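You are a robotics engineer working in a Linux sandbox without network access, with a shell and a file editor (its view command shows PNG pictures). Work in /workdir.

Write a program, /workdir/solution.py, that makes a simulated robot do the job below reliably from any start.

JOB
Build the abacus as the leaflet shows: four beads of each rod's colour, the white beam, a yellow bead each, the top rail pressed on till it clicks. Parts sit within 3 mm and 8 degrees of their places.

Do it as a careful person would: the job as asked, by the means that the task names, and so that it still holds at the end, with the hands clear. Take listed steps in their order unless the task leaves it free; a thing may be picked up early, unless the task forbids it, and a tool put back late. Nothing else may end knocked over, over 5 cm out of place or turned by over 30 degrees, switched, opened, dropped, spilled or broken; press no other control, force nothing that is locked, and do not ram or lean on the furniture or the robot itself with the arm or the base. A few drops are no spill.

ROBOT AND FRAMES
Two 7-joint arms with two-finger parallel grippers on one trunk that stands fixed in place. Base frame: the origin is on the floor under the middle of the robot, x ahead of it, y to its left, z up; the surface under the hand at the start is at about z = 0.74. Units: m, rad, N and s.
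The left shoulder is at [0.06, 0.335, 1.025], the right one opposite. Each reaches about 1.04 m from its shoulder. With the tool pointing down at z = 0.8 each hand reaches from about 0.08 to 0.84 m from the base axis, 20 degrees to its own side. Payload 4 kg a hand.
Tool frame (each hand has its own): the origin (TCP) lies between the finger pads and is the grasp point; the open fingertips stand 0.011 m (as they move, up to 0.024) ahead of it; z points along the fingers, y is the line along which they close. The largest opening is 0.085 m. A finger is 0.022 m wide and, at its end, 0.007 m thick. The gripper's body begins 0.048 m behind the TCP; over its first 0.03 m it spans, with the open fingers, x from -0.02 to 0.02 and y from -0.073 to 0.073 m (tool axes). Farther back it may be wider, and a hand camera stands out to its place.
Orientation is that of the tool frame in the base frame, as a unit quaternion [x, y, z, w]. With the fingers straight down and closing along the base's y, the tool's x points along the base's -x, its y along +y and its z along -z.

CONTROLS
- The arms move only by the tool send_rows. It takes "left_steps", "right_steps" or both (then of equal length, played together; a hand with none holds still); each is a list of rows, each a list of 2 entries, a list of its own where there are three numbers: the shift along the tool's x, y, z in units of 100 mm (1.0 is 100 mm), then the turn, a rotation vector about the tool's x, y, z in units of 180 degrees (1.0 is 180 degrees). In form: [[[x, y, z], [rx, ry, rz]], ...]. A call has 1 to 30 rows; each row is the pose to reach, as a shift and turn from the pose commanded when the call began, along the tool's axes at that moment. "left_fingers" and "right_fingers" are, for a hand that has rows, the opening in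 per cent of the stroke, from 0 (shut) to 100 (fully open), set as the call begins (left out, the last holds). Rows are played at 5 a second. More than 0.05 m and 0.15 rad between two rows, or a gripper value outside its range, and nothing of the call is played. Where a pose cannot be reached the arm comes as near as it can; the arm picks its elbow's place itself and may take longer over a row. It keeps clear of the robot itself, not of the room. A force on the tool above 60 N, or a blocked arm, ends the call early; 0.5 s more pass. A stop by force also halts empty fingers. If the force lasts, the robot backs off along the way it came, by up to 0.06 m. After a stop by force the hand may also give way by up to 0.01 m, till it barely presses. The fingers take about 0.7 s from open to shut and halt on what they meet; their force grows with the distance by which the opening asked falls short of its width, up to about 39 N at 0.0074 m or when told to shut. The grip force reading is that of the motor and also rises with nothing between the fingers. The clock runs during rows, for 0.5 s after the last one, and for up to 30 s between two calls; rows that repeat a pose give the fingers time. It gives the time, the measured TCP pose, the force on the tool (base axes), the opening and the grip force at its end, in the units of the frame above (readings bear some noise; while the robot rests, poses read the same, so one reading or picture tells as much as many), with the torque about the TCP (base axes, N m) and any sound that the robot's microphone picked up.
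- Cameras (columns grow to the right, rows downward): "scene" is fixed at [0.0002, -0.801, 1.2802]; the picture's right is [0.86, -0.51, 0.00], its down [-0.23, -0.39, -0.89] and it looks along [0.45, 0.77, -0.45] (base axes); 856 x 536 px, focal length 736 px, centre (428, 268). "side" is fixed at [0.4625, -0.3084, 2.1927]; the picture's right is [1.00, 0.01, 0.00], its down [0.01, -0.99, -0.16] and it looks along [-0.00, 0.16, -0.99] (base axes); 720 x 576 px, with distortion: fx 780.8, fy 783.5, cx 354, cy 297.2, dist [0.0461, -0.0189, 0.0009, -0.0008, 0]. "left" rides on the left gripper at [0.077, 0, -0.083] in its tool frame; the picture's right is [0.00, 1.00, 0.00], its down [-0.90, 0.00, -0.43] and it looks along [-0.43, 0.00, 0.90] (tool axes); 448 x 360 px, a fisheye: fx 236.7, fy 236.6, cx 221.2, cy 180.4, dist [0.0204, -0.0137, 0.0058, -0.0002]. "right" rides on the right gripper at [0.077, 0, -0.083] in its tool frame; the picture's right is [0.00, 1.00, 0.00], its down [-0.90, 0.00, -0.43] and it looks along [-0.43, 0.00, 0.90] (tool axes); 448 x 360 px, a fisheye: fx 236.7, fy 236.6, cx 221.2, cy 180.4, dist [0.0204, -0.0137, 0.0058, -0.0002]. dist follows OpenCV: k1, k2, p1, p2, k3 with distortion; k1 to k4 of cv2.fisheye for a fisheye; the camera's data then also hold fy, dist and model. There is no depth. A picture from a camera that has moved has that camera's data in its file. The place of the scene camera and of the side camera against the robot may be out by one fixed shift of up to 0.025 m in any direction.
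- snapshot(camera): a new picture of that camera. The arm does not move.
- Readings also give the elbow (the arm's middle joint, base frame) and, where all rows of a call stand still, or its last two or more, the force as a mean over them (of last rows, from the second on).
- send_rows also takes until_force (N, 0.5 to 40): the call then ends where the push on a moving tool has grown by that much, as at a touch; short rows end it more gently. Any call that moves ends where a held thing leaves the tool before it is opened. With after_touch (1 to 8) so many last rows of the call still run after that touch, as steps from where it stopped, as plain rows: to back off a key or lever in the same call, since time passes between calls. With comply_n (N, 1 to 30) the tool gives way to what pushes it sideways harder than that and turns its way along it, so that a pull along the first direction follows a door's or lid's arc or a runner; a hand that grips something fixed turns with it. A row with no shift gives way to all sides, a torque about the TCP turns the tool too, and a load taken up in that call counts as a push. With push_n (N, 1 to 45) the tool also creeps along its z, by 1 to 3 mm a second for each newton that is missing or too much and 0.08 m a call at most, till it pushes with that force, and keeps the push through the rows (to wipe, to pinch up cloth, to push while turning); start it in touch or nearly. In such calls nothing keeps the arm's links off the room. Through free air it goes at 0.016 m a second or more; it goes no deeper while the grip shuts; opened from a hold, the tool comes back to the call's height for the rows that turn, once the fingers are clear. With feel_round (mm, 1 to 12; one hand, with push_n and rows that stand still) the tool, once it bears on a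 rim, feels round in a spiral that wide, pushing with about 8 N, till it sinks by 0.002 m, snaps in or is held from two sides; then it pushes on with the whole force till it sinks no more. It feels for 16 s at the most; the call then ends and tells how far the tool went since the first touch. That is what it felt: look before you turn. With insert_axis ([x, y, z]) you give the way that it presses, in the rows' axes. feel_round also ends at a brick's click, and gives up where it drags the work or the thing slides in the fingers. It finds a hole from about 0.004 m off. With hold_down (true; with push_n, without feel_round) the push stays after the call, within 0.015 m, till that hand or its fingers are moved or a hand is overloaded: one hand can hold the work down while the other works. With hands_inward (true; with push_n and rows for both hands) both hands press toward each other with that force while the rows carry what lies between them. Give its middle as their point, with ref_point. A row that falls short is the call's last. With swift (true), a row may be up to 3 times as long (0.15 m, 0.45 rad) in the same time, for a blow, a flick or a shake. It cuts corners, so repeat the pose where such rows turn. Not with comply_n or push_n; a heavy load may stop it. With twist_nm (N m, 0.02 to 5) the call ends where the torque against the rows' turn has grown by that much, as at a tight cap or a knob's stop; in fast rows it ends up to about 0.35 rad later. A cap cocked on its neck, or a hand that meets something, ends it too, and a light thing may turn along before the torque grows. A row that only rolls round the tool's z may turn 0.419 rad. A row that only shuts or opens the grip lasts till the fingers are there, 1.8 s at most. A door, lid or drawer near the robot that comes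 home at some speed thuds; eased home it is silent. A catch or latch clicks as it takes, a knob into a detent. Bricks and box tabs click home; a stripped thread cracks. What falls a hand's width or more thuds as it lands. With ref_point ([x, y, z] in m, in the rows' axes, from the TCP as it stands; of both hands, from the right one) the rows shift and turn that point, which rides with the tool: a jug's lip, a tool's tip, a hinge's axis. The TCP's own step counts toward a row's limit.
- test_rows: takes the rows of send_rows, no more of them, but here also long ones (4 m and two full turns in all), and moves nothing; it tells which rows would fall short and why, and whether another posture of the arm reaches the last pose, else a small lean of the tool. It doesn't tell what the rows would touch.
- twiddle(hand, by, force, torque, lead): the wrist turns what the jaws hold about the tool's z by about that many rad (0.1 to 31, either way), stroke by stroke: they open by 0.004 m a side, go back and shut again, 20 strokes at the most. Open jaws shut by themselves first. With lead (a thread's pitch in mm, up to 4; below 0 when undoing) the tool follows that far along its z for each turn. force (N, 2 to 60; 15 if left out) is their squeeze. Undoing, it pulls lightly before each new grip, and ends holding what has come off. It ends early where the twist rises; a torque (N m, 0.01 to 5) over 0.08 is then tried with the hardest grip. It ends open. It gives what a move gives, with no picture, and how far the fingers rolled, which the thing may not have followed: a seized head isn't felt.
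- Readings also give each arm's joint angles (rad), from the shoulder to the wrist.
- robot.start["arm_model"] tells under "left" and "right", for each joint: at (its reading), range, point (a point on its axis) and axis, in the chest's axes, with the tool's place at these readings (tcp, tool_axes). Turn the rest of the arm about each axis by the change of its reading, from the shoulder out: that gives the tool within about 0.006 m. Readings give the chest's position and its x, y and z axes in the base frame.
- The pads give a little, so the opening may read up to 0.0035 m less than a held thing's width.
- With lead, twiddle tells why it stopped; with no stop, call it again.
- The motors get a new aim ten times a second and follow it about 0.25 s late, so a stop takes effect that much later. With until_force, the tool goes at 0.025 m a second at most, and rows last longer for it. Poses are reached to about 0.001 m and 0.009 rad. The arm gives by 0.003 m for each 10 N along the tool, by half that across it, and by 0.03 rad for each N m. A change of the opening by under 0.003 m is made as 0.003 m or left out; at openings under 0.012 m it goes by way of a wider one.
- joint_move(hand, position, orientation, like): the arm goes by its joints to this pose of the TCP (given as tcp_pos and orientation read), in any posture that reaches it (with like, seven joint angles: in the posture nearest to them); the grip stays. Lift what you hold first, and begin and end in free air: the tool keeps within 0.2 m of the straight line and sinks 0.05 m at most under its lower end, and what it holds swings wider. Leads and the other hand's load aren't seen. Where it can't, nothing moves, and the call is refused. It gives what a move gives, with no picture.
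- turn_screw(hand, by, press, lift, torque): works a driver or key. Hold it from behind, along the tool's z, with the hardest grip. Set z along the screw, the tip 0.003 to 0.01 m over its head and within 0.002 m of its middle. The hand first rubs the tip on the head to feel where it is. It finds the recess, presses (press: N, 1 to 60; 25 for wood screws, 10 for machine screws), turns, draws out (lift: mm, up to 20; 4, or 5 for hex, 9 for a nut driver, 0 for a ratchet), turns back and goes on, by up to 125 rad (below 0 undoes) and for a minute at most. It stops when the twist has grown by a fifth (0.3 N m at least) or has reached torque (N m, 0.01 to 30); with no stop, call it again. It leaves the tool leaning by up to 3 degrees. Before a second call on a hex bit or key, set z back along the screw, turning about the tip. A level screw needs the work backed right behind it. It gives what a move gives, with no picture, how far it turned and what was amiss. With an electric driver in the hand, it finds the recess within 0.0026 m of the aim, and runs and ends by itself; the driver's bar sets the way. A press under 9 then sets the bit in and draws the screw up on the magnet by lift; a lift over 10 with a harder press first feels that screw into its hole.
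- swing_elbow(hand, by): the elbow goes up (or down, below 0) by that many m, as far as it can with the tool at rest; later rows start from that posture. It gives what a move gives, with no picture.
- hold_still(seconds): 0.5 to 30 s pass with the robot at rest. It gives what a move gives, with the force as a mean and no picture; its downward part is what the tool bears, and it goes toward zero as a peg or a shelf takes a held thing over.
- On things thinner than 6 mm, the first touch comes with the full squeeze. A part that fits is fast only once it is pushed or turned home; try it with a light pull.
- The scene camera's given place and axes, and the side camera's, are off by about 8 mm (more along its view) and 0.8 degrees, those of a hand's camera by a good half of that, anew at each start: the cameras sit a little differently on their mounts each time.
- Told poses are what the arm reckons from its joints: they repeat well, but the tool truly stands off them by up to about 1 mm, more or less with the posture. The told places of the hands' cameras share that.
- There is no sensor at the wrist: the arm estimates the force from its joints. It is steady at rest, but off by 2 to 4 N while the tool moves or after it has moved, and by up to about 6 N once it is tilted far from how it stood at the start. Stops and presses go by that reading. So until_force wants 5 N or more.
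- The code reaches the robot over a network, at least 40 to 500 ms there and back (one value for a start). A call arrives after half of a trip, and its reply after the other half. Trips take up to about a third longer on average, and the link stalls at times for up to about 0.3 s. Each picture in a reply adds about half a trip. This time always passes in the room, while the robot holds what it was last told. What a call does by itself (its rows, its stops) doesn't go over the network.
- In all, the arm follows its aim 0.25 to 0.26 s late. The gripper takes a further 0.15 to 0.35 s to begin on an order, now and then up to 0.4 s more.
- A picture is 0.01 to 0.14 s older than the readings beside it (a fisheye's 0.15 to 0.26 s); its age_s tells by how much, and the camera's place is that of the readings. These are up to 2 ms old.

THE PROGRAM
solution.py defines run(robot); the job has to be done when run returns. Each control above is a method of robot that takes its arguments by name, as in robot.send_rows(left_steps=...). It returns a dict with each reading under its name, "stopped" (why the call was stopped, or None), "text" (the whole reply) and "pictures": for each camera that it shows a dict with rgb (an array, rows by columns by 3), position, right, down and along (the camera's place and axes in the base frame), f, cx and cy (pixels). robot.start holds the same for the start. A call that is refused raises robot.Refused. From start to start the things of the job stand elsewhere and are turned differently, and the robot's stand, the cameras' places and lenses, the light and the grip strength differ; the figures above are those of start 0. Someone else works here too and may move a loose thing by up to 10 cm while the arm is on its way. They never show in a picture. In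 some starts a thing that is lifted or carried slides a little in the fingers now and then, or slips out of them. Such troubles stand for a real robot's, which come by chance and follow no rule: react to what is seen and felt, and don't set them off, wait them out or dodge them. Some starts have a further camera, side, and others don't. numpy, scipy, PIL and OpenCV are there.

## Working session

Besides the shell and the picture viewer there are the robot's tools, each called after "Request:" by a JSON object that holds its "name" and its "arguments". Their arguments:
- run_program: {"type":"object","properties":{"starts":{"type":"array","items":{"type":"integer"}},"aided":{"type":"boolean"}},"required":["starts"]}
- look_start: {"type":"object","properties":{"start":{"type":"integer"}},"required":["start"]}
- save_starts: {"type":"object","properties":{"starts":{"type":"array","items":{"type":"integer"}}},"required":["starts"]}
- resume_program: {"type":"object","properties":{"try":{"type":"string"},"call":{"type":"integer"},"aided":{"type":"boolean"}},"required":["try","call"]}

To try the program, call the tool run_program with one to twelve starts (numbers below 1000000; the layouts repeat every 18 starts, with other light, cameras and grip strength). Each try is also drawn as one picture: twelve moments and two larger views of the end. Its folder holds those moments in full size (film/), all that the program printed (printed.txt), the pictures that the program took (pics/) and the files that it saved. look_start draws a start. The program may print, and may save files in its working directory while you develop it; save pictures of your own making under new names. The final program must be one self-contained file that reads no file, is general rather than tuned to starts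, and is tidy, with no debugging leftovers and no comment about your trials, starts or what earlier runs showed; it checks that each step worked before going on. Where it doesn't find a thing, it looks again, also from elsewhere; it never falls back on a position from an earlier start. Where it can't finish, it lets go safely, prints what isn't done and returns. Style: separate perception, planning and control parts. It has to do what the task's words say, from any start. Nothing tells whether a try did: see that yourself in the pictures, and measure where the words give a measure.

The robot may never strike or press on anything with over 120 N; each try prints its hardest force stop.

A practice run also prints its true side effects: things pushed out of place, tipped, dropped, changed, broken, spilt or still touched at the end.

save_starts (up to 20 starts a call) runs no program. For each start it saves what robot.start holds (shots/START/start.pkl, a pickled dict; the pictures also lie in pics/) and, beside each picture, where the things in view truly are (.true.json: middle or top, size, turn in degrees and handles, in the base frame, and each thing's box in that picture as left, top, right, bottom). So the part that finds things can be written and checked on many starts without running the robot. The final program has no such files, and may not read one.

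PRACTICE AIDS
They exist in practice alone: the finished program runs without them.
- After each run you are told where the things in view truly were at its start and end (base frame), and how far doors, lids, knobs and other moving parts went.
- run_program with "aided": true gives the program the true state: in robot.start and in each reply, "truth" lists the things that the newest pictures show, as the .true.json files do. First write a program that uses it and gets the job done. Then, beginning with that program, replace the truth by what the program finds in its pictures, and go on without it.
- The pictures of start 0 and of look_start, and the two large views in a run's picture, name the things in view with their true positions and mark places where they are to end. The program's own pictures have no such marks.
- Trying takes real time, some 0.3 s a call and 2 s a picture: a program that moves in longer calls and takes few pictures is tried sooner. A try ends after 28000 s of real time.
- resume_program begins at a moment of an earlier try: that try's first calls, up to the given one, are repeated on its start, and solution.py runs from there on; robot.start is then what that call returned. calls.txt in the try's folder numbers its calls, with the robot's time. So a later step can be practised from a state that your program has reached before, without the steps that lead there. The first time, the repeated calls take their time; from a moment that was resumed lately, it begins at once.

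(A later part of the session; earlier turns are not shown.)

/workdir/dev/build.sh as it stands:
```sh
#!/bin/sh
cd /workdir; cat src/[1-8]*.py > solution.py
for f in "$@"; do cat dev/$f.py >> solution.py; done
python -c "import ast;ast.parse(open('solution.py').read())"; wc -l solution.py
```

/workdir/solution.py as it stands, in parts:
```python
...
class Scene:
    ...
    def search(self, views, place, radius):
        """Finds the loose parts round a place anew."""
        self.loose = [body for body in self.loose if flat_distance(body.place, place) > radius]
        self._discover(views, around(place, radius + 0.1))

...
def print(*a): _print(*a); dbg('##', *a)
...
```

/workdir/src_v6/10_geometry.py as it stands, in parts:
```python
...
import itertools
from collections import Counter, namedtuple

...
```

```bash
cd /workdir && grep -E "^\[(2[0-9]|3[0-3])\]" runs/032_start83/debug.txt | cut -c1-200; python dev/mkresume.py 031_start89 220
```

```text
[20] send_rows right 2 {'right_fingers': 32.0} t 869.6 [0.4601, -0.1397, 0.9697] q [-0.94, 0.74, -1.37, 2.11, 0.18, 0.38, 2.46] ey -0.5622 w 0.0272 F [-0.8, -1.0, -0.1] []
[21] send_rows right 3 {} t 871.0 [0.4458, -0.1798, 1.0117] q [-1.16, 0.73, -1.55, 2.07, 0.15, 0.56, 2.49] ey -0.588 w 0.0272 F [0.4, -0.6, -2.3] []
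[22] send_rows right 28 {} t 877.5 [0.4214, -0.3541, 1.0587] q [-2.44, -0.23, -2.14, 1.65, -0.17, 1.36, 0.42] ey -0.252 w 0.0272 F [-2.1, 0.7, -1.6] []
[23] send_rows right 2 {} t 878.7 [0.4198, -0.3602, 1.0604] q [-2.45, -0.23, -2.11, 1.65, -0.2, 1.37, 0.38] ey -0.2541 w 0.0272 F [-1.8, 0.1, -1.3] []
[24] swing_elbow right 0 {} t 880.4 [0.4201, -0.3599, 1.0601] q [-2.72, -0.17, -2.47, 1.66, -0.11, 1.35, 0.27] ey -0.2841 w 0.0272 F [-2.6, 0.0, -1.3] []
[25] joint_move right 0 {} t 888.0 [0.4201, -0.3604, 1.0601] q [-0.11, 0.13, -0.03, 1.67, 0.0, 1.34, 0.08] ey -0.3409 w 0.0272 F [-2.2, -0.7, 1.2] []
[26] send_rows left 2 {} t 889.2 [0.5246, -0.1495, 0.9815] q [0.4, 1.03, -0.28, 0.69, -0.52, 1.52, 0.16] ey 0.1971 w 0.026 F [-2.6, -1.0, -0.8] []
[27] swing_elbow left 0 {} t 890.3 [0.5246, -0.1496, 0.9815] q [0.4, 1.03, -0.28, 0.69, -0.52, 1.52, 0.16] ey 0.1971 w 0.026 F [-2.6, -1.0, -0.8] []
[28] send_rows left 2 {} t 891.6 [0.5245, -0.1495, 0.9829] q [0.4, 1.03, -0.28, 0.69, -0.52, 1.53, 0.16] ey 0.1971 w 0.026 F [-3.9, -0.6, -1.2] []
[29] send_rows left 18 {} t 896.1 [0.4191, 0.3607, 1.0612] q [0.01, 0.13, 0.11, 1.68, -0.01, 1.34, 0.1] ey 0.3349 w 0.026 F [-0.2, 0.9, 0.0] []
[30] swing_elbow left 0 {} t 897.1 [0.4192, 0.3602, 1.0609] q [0.01, 0.13, 0.11, 1.68, -0.02, 1.34, 0.1] ey 0.3349 w 0.026 F [-0.3, 0.8, 0.1] []
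[31] joint_move left 0 {} t 898.5 [0.4201, 0.3603, 1.0595] q [-0.06, 0.13, 0.03, 1.67, -0.0, 1.34, 0.09] ey 0.339 w 0.026 F [-1.9, -0.1, -2.8] []
[32] send_rows left 24 {} t 904.1 [0.5664, 0.1942, 0.9781] q [-0.02, 0.54, -0.56, 1.46, 0.45, 1.13, 2.09] ey 0.3399 w 0.026 F [0.6, 0.9, -2.8] []
[33] send_rows left 7 {} t 906.3 [0.605, 0.1526, 0.9558] q [-0.1, 0.66, -0.74, 1.42, 0.55, 1.04, 2.71] ey 0.364 w 0.026 F [-1.0, 0.8, -1.1] []
2194 solution.py
```

Request:
{"name": "resume_program", "arguments": {"try": "031_start89", "call": 220}}

```text
start 89: the program ran to its end; ended at 744 s after 119 calls; force stops 0; side effects: none; picture: runs/033_start89/film.png
truly, at the start (base frame, m): abacus base middle [0.585, 0.026, 0.824], turned -5.0 degrees; red bead middle [0.563, 0.354, 0.757], turned 156.0 degrees; red bead middle [0.635, 0.361, 0.757], turned -42.0 degrees; red bead middle [0.59, 0.199, 0.757], turned -86.0 degrees; red bead middle [0.602, -0.158, 0.757], turned 116.0 degrees; yellow bead middle [0.741, 0.404, 0.757], turned 29.0 degrees; blue bead middle [0.642, 0.274, 0.757], turned 177.0 degrees; blue bead middle [0.575, 0.278, 0.757], turned -3.0 degrees; blue bead middle [0.369, 0.324, 0.749], turned -157.0 degrees; blue bead middle [0.485, -0.225, 0.757], turned -67.0 degrees; yellow bead middle [0.428, 0.298, 0.749], turned 25.0 degrees; green bead middle [0.587, -0.229, 0.757], turned -10.0 degrees; green bead middle [0.406, 0.188, 0.749], turned 77.0 degrees; green bead middle [0.584, -0.348, 0.757], turned -22.0 degrees; green bead middle [0.511, -0.167, 0.757], turned -90.0 degrees; yellow bead middle [0.374, -0.186, 0.749], turned -155.0 degrees
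truly, at the end (base frame, m): abacus base middle [0.585, 0.026, 0.824], turned -5.0 degrees; red bead middle [0.54, 0.03, 0.793], turned 150.0 degrees; red bead middle [0.54, 0.03, 0.811], turned -45.0 degrees; red bead middle [0.539, 0.03, 0.829], turned -101.0 degrees; red bead middle [0.54, 0.03, 0.775], turned 104.0 degrees; yellow bead middle [0.54, 0.03, 0.875], turned 24.0 degrees; blue bead middle [0.585, 0.026, 0.775], turned 168.0 degrees; blue bead middle [0.585, 0.026, 0.793], turned 0.0 degrees; blue bead middle [0.585, 0.027, 0.829], turned -125.0 degrees; blue bead middle [0.585, 0.026, 0.811], turned -129.0 degrees; yellow bead middle [0.585, 0.026, 0.875], turned 20.0 degrees; green bead middle [0.629, 0.022, 0.811], turned -14.0 degrees; green bead middle [0.63, 0.023, 0.775], turned 83.0 degrees; green bead middle [0.63, 0.023, 0.793], turned -28.0 degrees; green bead middle [0.63, 0.022, 0.829], turned -162.0 degrees; yellow bead middle [0.63, 0.023, 0.875], turned -162.0 degrees
green bead 4: it slipped out of the right hand.
The abacus is built.
```

```bash
cd /workdir && grep -E "hold_still|left the tool|##" runs/033_start89/debug.txt | cut -c1-260; sh dev/build.sh && cat > dev/lint.py <<'EOF'
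import ast,re,sys,builtins,collections
src=open('/workdir/solution.py').read(); tree=ast.parse(src)
print('long lines',[i+1 for i,l in enumerate(src.split('\n')) if len(l)>120])
print('trailing ws',[i+1 for i,l in enumerate(src.split('\n')) if l!=l.rstrip()])
names=collections.Counter()
for n in ast.walk(tree):
    if isinstance(n,ast.Name) and isinstance(n.ctx,ast.Load): names[n.id]+=1
    if isinstance(n,ast.Attribute) and isinstance(n.ctx,ast.Load): names[n.attr]+=1
defs=[]
for n in ast.walk(tree):
    if isinstance(n,(ast.FunctionDef,ast.ClassDef)): defs.append((n.name,n.lineno))
    if isinstance(n,(ast.Import,ast.ImportFrom)): defs+=[((a.asname or a.name),n.lineno) for a in n.names]
    if isinstance(n,ast.Name) and isinstance(n.ctx,ast.Store): defs.append((n.id,n.lineno))
    if isinstance(n,ast.Attribute) and isinstance(n.ctx,ast.Store): defs.append((n.attr,n.lineno))
print('unused',sorted({d for d in defs if not names[d[0]] and not d[0].startswith('__') and d[0]!='_'}))
for f in ast.walk(tree):
    if isinstance(f,ast.FunctionDef):
        loads={n.id for n in ast.walk(f) if isinstance(n,ast.Name) and isinstance(n.ctx,ast.Load)}
        stores={n.id for n in ast.walk(f) if isinstance(n,ast.Name) and isinstance(n.ctx,ast.Store)}|{a.arg for a in f.args.args}
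        u=stores-loads-{'_','self'}
        if u: print('unused local',f.name,u)
known={d[0] for d in defs}|set(dir(builtins))|{a.arg for n in ast.walk(tree) if isinstance(n,ast.arguments) for a in n.args+n.kwonlyargs+[x for x in (n.vararg,n.kwarg) if x]}|{n.name for n in ast.walk(tree) if isinstance(n,ast.ExceptHandler)}
print('undefined',{n.id for n in ast.walk(tree) if isinstance(n,ast.Name) and n.id not in known})
print('suspicious',[(i+1,l.strip()) for i,l in enumerate(src.split('\n')) if re.search(r'open\(|pickle|truth|debug|TODO|imwrite|sleep|trial run|start \d',l)])
print('comments',[(i+1,l.strip()) for i,l in enumerate(src.split('\n')) if '#' in l and '====' not in l])
EOF
python dev/lint.py
```

```text
[1] hold_still right 0 {} t 503.1 [0.4951, -0.1665, 0.8333] q [0.48, 0.54, 0.1, 1.96, 0.07, 0.46, -0.46] ey -0.2341 w 0.0496 F [-2.2, -0.1, 2.0] []
[2] hold_still right 0 {} t 504.3 [0.495, -0.1665, 0.8333] q [0.48, 0.54, 0.1, 1.96, 0.07, 0.46, -0.46] ey -0.2341 w 0.0496 F [-2.1, -0.1, 2.0] []
[10] send_rows right 5 {} t 518.9 [0.5084, -0.1663, 0.8347] q [0.46, 0.55, 0.09, 1.92, 0.07, 0.47, -0.44] ey -0.237 w 0.0248 F [-1.1, -1.7, -0.8] ['stopped in row 5 (right hand): the held thing left the tool; the commanded pose is now the']
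[11] hold_still right 0 {} t 520.6 [0.5084, -0.1663, 0.8347] q [0.46, 0.55, 0.09, 1.92, 0.07, 0.48, -0.44] ey -0.237 w 0.0 F [-1.2, -1.6, -0.8] []
## green bead 4: it slipped out of the right hand.
## The abacus is built.
2121 solution.py
long lines []
trailing ws []
unused [('Counter', 10), ('run', 2113)]
undefined set()
suspicious []
comments [(19, '# Geometry'), (239, '# The robot; its hand is given in the tool frame. Solids are given in mm.'), (247, '# What a parked arm takes up, with a margin and down to the table.'), (271, "# The room and the kit. A loose part's origin is its middle; that of the other things is on the table."), (276, 'WALL = [box((-500, 0, 0), (1500, 100, 800)), box((-500, -15, 800), (1500, 100, 2500))]  # with a margin higher up'), (349, '# Perception'), (1104, '# Planning'), (1591, '# Control'), (1714, "# Viewpoints of the left hand as x, y, z, yaw and pitch; the right hand's are their mirror images."), (1720, '# Where to aim after so many misses, in mm along and across the row of rods.'), (1732, '# Getting about'), (1766, '# Looking'), (1873, '# Handling')]
```

```bash
cd /workdir && cat src/30_fit.py
```

```text
# ============================================================================
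# Perception
# ============================================================================

FISHEYE_CIRCLE = 1.04
GAMMA = 2.2
OUTLINE_STEP = 2.0
MOUNT_SPREAD = np.array([4 * MM, 4 * MM, 7 * MM] + [0.6 * DEG] * 3)
TOLD_SPREAD = np.array([0.5 * MM] * 3 + [0.1 * DEG] * 3)


class Mount:
    """How a camera truly sits against its told place, in its own axes."""

    def __init__(self):
        self.pose = np.eye(4)


class Raster:
    """Values over a picture, kept as small whole numbers to save memory."""

    def __init__(self, values, kind=np.uint8):
        self.low = np.float32(values.min())
        self.step = np.float32(max(np.ptp(values), 1) / np.iinfo(kind).max)
        self.counts = np.round((values - self.low) / self.step).astype(kind)

    def widened(self):
        return Raster(self.low + self.step * cv2.dilate(self.counts, None))

    def at(self, pixels):
        """The values at any array of pixels."""
        flat, depth = pixels.reshape(-1, 2), self.counts.shape[2:]
        grid = np.zeros((len(flat) // 1024 + 1, 1024, 2), np.float32)
        grid.reshape(-1, 2)[:len(flat)] = flat
        counts = cv2.remap(self.counts, grid, None, cv2.INTER_LINEAR, borderMode=cv2.BORDER_REPLICATE)
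        return self.low + self.step * counts.reshape(-1, *depth)[:len(flat)].reshape(pixels.shape[:-1] + depth)


class View:
    """One picture of a hand's fisheye camera, with the tool's pose and the fingers' opening at that time."""

    def __init__(self, picture, mount, tool, opening):
        rgb = np.asarray(picture["rgb"], np.float32)
        self.height, self.width = rgb.shape[:2]
        self.light, self.paints = Raster((rgb / 255) ** GAMMA, np.uint16), classify(rgb)
        axes = np.array([picture["right"], picture["down"], picture["along"]], float).T
        self.told = frame(picture["position"], Rotation.from_matrix(axes).as_matrix())
        self.mount, self.error = mount, np.eye(4)
        self.hand = Body("hand", finger_solids(round(opening, 4)) + [PALM], tool)
        self.focal = np.array([picture["f"], picture["fy"]], float)
        self.centre = np.array([picture["cx"], picture["cy"]], float)
        self.dist = np.array(picture["dist"], float)

    @property
    def pose(self):
        return self.told @ self.mount.pose @ self.error

    @property
    def eye(self):
        return self.pose[:3, 3]

    def lens(self, points):
        """Pixels of points given in the camera's axes."""
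        x, y, z = points[..., 0], points[..., 1], points[..., 2]
        k = self.dist
        r = np.maximum(np.hypot(x, y), 1e-9)
        t = np.minimum(np.arctan2(r, z), 1.5)
        scale = t * (1 + t ** 2 * (k[0] + t ** 2 * (k[1] + t ** 2 * (k[2] + t ** 2 * k[3])))) / r
        return np.stack([x * scale, y * scale], -1) * self.focal + self.centre

    def project(self, points):
        return self.lens(apply(inverse(self.pose), points))

    def sees(self, points, margin=4):
        """Which points are in the picture and not behind the camera's own hand."""
        pixels = self.project(points)
        seen = np.all((pixels > margin) & (pixels < np.array([self.width, self.height]) - 1 - margin), axis=1)
        seen &= np.linalg.norm((pixels - self.centre) / (self.focal - margin), axis=1) < FISHEYE_CIRCLE
        seen[seen] = ~self.hand.hides(self.eye, points[seen], 2 * MM)
        return seen


def classify(rgb):
    """Maps that rise by about 1 from a paint's surroundings to the paint itself."""
    smooth = cv2.GaussianBlur(rgb, (0, 0), 0.7)
    hue, sat, value = cv2.split(cv2.cvtColor(smooth / 255, cv2.COLOR_RGB2HSV))
    hue = np.where(hue > 300, hue - 360, hue)
    table = ramp(hue, 38, 48) * ramp(hue, 185, 175) * ramp(sat, 0.36, 0.3) * ramp(sat, 0.03, 0.06)
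    greenness = np.log(smooth + 5) @ np.float32([-0.5, 1, -0.5])
    bare = (table > 0.5) & (value > 0.25)
    usual_value, usual_greenness = 0.5, 0.1
    if bare.sum() > 2000:
        usual_value, usual_greenness = np.median(value[bare]), np.median(greenness[bare])
    bleached = ramp(value, 0.85, 0.95) * (hue - 40).clip(0, 20)
    value = value / usual_value
    lit = ramp(value, 0.15, 0.3)
    paints = {
        "red": ramp(hue, -25, -15) * ramp(hue, 13, 9) * ramp(sat, 0.35, 0.5) * ramp(value, 0.25, 0.4),
        "yellow": ramp(hue, 34, 39) * ramp(hue - bleached / 3, 62, 55) * ramp(sat + bleached / 100, 0.5, 0.66) * lit,
        "green": ramp(hue, 80, 100) * ramp(hue, 170, 155) * ramp(sat, 0.27, 0.38) * lit,
        "blue": ramp(hue, 208, 215) * ramp(hue, 255, 245) * ramp(sat, 0.34, 0.47) * lit,
        "brown": (ramp(hue, -15, 0) * ramp(hue, 40, 30) * ramp(sat, 0.12, 0.22) * ramp(sat, 0.8, 0.7)
                  * ramp(value - (28 - hue).clip(0, 10) * 0.06, 0.95, 0.75) * ramp(value, 0.1, 0.2)),
        "board": (ramp(hue, 23, 27) * ramp(hue, 47, 42) * ramp(sat, 0.25, 0.32) * ramp(sat, 0.68, 0.62)
                  * ramp(value, 0.6, 0.8)),
        "wall": np.log((smooth[..., 2] + 5) / (smooth[..., 1] + 5)) / 0.25,
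        "paper": ramp(value * (1 - sat), 0.8, 1.3) * ramp(usual_greenness - greenness, 0.02, 0.045),
        "white": np.log(smooth[..., 2] + 10) / 0.3,
        "hole": -np.log(smooth.max(2) + 10) / 0.4,
    }
    paints["wood"] = 0.7 * paints["brown"] - np.log(smooth[..., 1] + 10) / 0.7
    return {name: Raster(share) for name, share in paints.items()}


class Trace:
    """Where the outline of a body is found in one view, within reach pixels of where it should be."""

    def __init__(self, view, body, others, reach):
        self.view, self.body = view, body
        self._lay_out(others)
        if len(self.points):
            self._search(reach)

    def _lay_out(self, others):
        """Spreads points along the outline, but not where it is hidden or has the same paint behind it."""
        view, body = self.view, self.body
        eye = apply(inverse(body.pose), view.eye)
        rows = []
        for index, solid in enumerate(body.solids):
            if solid.paint:
                points, ways, lengths = solid.outline(eye, OUTLINE_STEP / view.focal[0])
                outward = np.cross(ways, points - eye)
                outward *= np.sign(np.sum(outward * (points - solid.middle), axis=1))[:, None]
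                rows.append(np.c_[points, unit(outward), ways, lengths, np.full(len(points), index)])
        rows = np.concatenate(rows)
        rows = rows[view.sees(apply(body.pose, rows[:, :3]))]
        paints = np.array([solid.paint or "" for solid in body.solids])
        for other in [body] + [other for other in others if other is not body]:
            into = inverse(other.pose) @ body.pose
            for index, solid in enumerate(other.solids + other.cargo):
                if len(rows) and not solid.mark:
                    owner = rows[:, 10].astype(int)
                    grow, sunk = (-0.1 * MM, 2.5 * MM) if other is body else (MM, 0.0)
                    entry = solid.entry(apply(into, eye), apply(into, rows[:, :3]), grow)
                    lost = entry < 1 - sunk / np.linalg.norm(rows[:, :3] - eye, axis=1)
                    lost |= np.isfinite(entry) & (paints[owner] == solid.paint)
                    rows = rows[~lost | ((owner == index) & (other is body))]
        self.points, self.lengths, self.solid = rows[:, :3], rows[:, 9], rows[:, 10].astype(int)
        self.pixels, outer, ahead = (view.project(apply(body.pose, self.points + 0.1 * MM * step))
                                     for step in (0, rows[:, 3:6], rows[:, 6:9]))
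        self.normals = unit(ahead - self.pixels)[:, ::-1] * [1, -1]
        self.normals *= np.sign(np.sum(self.normals * (outer - self.pixels), axis=1))[:, None]
        self.offsets, self.strengths = np.zeros(len(rows)), np.zeros(len(rows))

    def _search(self, reach):
        """Looks across the outline, in half pixels, for a change where the paint ends, sharper than a highlight's."""
        margin = 6
        steps = np.arange(-round(2 * reach) - margin, round(2 * reach) + margin + 1) * 0.5
        lines = self.pixels[:, None] + self.normals[:, None] * steps[:, None]
        beside = (self.normals[:, ::-1] * [1, -1])[:, None]
        colour = sum(self.view.light.at(lines + k * beside) for k in (-1, 0, 1)) / 3
        colour *= 255 / GAMMA * (colour.mean(axis=(1, 2), keepdims=True) + 0.005) ** (1 / GAMMA - 1)
        share = np.zeros(lines.shape[:2], np.float32)
        for index in np.unique(self.solid):
            mine = self.solid == index
            paint = self.body.solids[index].paint
            share[mine] = -0.09 * steps if paint == "edge" else self.view.paints[paint].at(lines[mine])

        def at(values, step):
            return values[:, margin + step:values.shape[1] - margin + step]

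        change = np.linalg.norm(at(colour, 1) - at(colour, -1), axis=2)
        sharp = ramp(change / (np.linalg.norm(at(colour, 5) - at(colour, -5), axis=2) + 1e-6), 0.23, 0.31)
        leaving = (np.maximum(at(share, -3), at(share, -6)) - at(share, 3)).clip(0, 1)
        steps = steps[margin:-margin]
        peak = np.zeros(change.shape, bool)
        peak[:, 1:-1] = (change[:, 1:-1] >= change[:, :-2]) & (change[:, 1:-1] > change[:, 2:])
        strength = peak * ramp(change, 3, 14) * sharp * leaving
        best = (strength * np.sqrt(change) * np.exp(-0.5 * (steps / reach) ** 2)).argmax(1).clip(1, len(steps) - 2)
        row = np.arange(len(best))
        before, top, after = change[row, best - 1], change[row, best], change[row, best + 1]
        between = 0.25 * (before - after) / np.minimum(before - 2 * top + after, -1e-6)
        self.offsets = steps[best] + between.clip(-0.25, 0.25)
        self.strengths = strength[row, best]

    def equations(self):
        """The pixel residuals, and their slopes for the body's and for the camera's six freedoms."""
        camera = self.view.pose
        world = apply(self.body.pose, self.points)
        local = apply(inverse(camera), world)
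        pixels = self.view.lens(local)
        slope = np.stack([np.sum((self.view.lens(local + step) - pixels) * self.normals, axis=1)
                          for step in np.eye(3) * 1e-6], 1) / 1e-6
        outer = slope @ camera[:3, :3].T
        residual = np.sum((pixels - self.pixels) * self.normals, axis=1) - self.offsets
        return (residual, np.c_[outer, np.cross(world - self.body.place, outer)],
                -np.c_[slope, np.cross(local, slope)])

    def match(self):
        """The length of outline in pixels that should show, and the length that does."""
        found = (self.strengths > 0.15) & (np.abs(self.offsets) < 1.0)
        return OUTLINE_STEP * np.array([self.lengths.sum(), self.lengths[found].sum()])


def fit(bodies, views, others=(), reaches=(6, 4, 2.5, 1.5, 1.5), calibrate=False):
    """Moves the bodies till their outlines lie on the pictures' edges.

    With calibrate, the cameras' mounts and the small error of each told place are fitted too.
    """
    mounts = list({id(view.mount): view.mount for view in views}.values()) if calibrate else []
    unknowns = list(bodies) + mounts + (list(views) if calibrate else [])
    slot = {id(thing): np.arange(6 * i, 6 * i + 6) for i, thing in enumerate(unknowns)}
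    screens = list(bodies) + list(others)
    for reach in reaches:
        traces = [Trace(view, body, screens, reach) for view in views for body in bodies]
        traces = [trace for trace in traces if trace.strengths.sum() > 2]
        for _ in range(3):
            normal, pull = np.zeros((6 * len(unknowns),) * 2), np.zeros(6 * len(unknowns))

            def add(index, slopes, residual, weight):
                normal[np.ix_(index, index)] += slopes.T @ (slopes * weight[:, None])
                pull[index] -= slopes.T @ (residual * weight)

            def hold(thing, shift, spin, spread, axes=np.eye(3)):
                slopes = np.kron(np.eye(2), axes.T)
                add(slot[id(thing)], slopes, slopes @ np.r_[shift, rotvec(spin)], 1 / spread ** 2)

            for trace in traces:
                residual, of_body, of_camera = trace.equations()
                weight = trace.strengths * trace.lengths / (1 + (residual / (0.3 * reach)) ** 2)
                if calibrate:
                    index = np.r_[slot[id(trace.body)], slot[id(trace.view.mount)], slot[id(trace.view)]]
                    add(index, np.c_[of_body, of_camera, of_camera], residual, weight)
                else:
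                    add(slot[id(trace.body)], of_body, residual, weight)
            for body in bodies:
                hold(body, body.place - body.prior[:3, 3], body.pose[:3, :3] @ body.prior[:3, :3].T,
                     body.spread, body.axes)
            for mount in mounts:
                hold(mount, mount.pose[:3, 3], mount.pose[:3, :3], MOUNT_SPREAD)
            for view in views if calibrate else ():
                hold(view, view.error[:3, 3], view.error[:3, :3], TOLD_SPREAD)
            step = np.linalg.solve(normal, pull)
            for body in bodies:
                shift, spin = step[slot[id(body)]].reshape(2, 3)
                body.pose = frame(body.place + shift, turn(spin) @ body.pose[:3, :3])
            for mount in mounts:
                shift, spin = step[slot[id(mount)]].reshape(2, 3)
                mount.pose = mount.pose @ frame(shift, turn(spin))
            for view in views if calibrate else ():
                shift, spin = step[slot[id(view)]].reshape(2, 3)
                view.error = view.error @ frame(shift, turn(spin))


def match(body, views, others=()):
    """How many pixels of a body's outline should show in the views, and the share of them that does."""
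    due, found = sum((Trace(view, body, others, 2.0).match() for view in views), np.zeros(2))
    return due, found / max(due, 1.0)
```

```bash
cd /workdir && sed -i 's/^from collections import Counter, namedtuple/from collections import namedtuple/' src/10_geometry.py && sed -i '1s/$/\nfrom collections import Counter/' dev/lib.py && sh dev/build.sh && python dev/lint.py | head -5 && rm -rf src_v7 && cp -r src src_v7 && cp solution.py dev/final_v7.py && tail -12 solution.py && md5sum solution.py
```

```text
2121 solution.py
long lines []
trailing ws []
unused [('run', 2113)]
undefined set()
suspicious []
                print(f"The {hand.name} hand stays where it is: {mishap}.")


def run(robot):
    builder = Builder(robot)
    try:
        builder.build()
    except Mishap as mishap:
        print(f"Giving up: {mishap}.")
    builder.clear_hands()
    undone = [step.title for step in builder.steps]
    print("Not done: " + ", ".join(undone) + "." if undone else "The abacus is built.")
daf48e8bedc7f2e0aeba4a9a07eabfdd  solution.py
```

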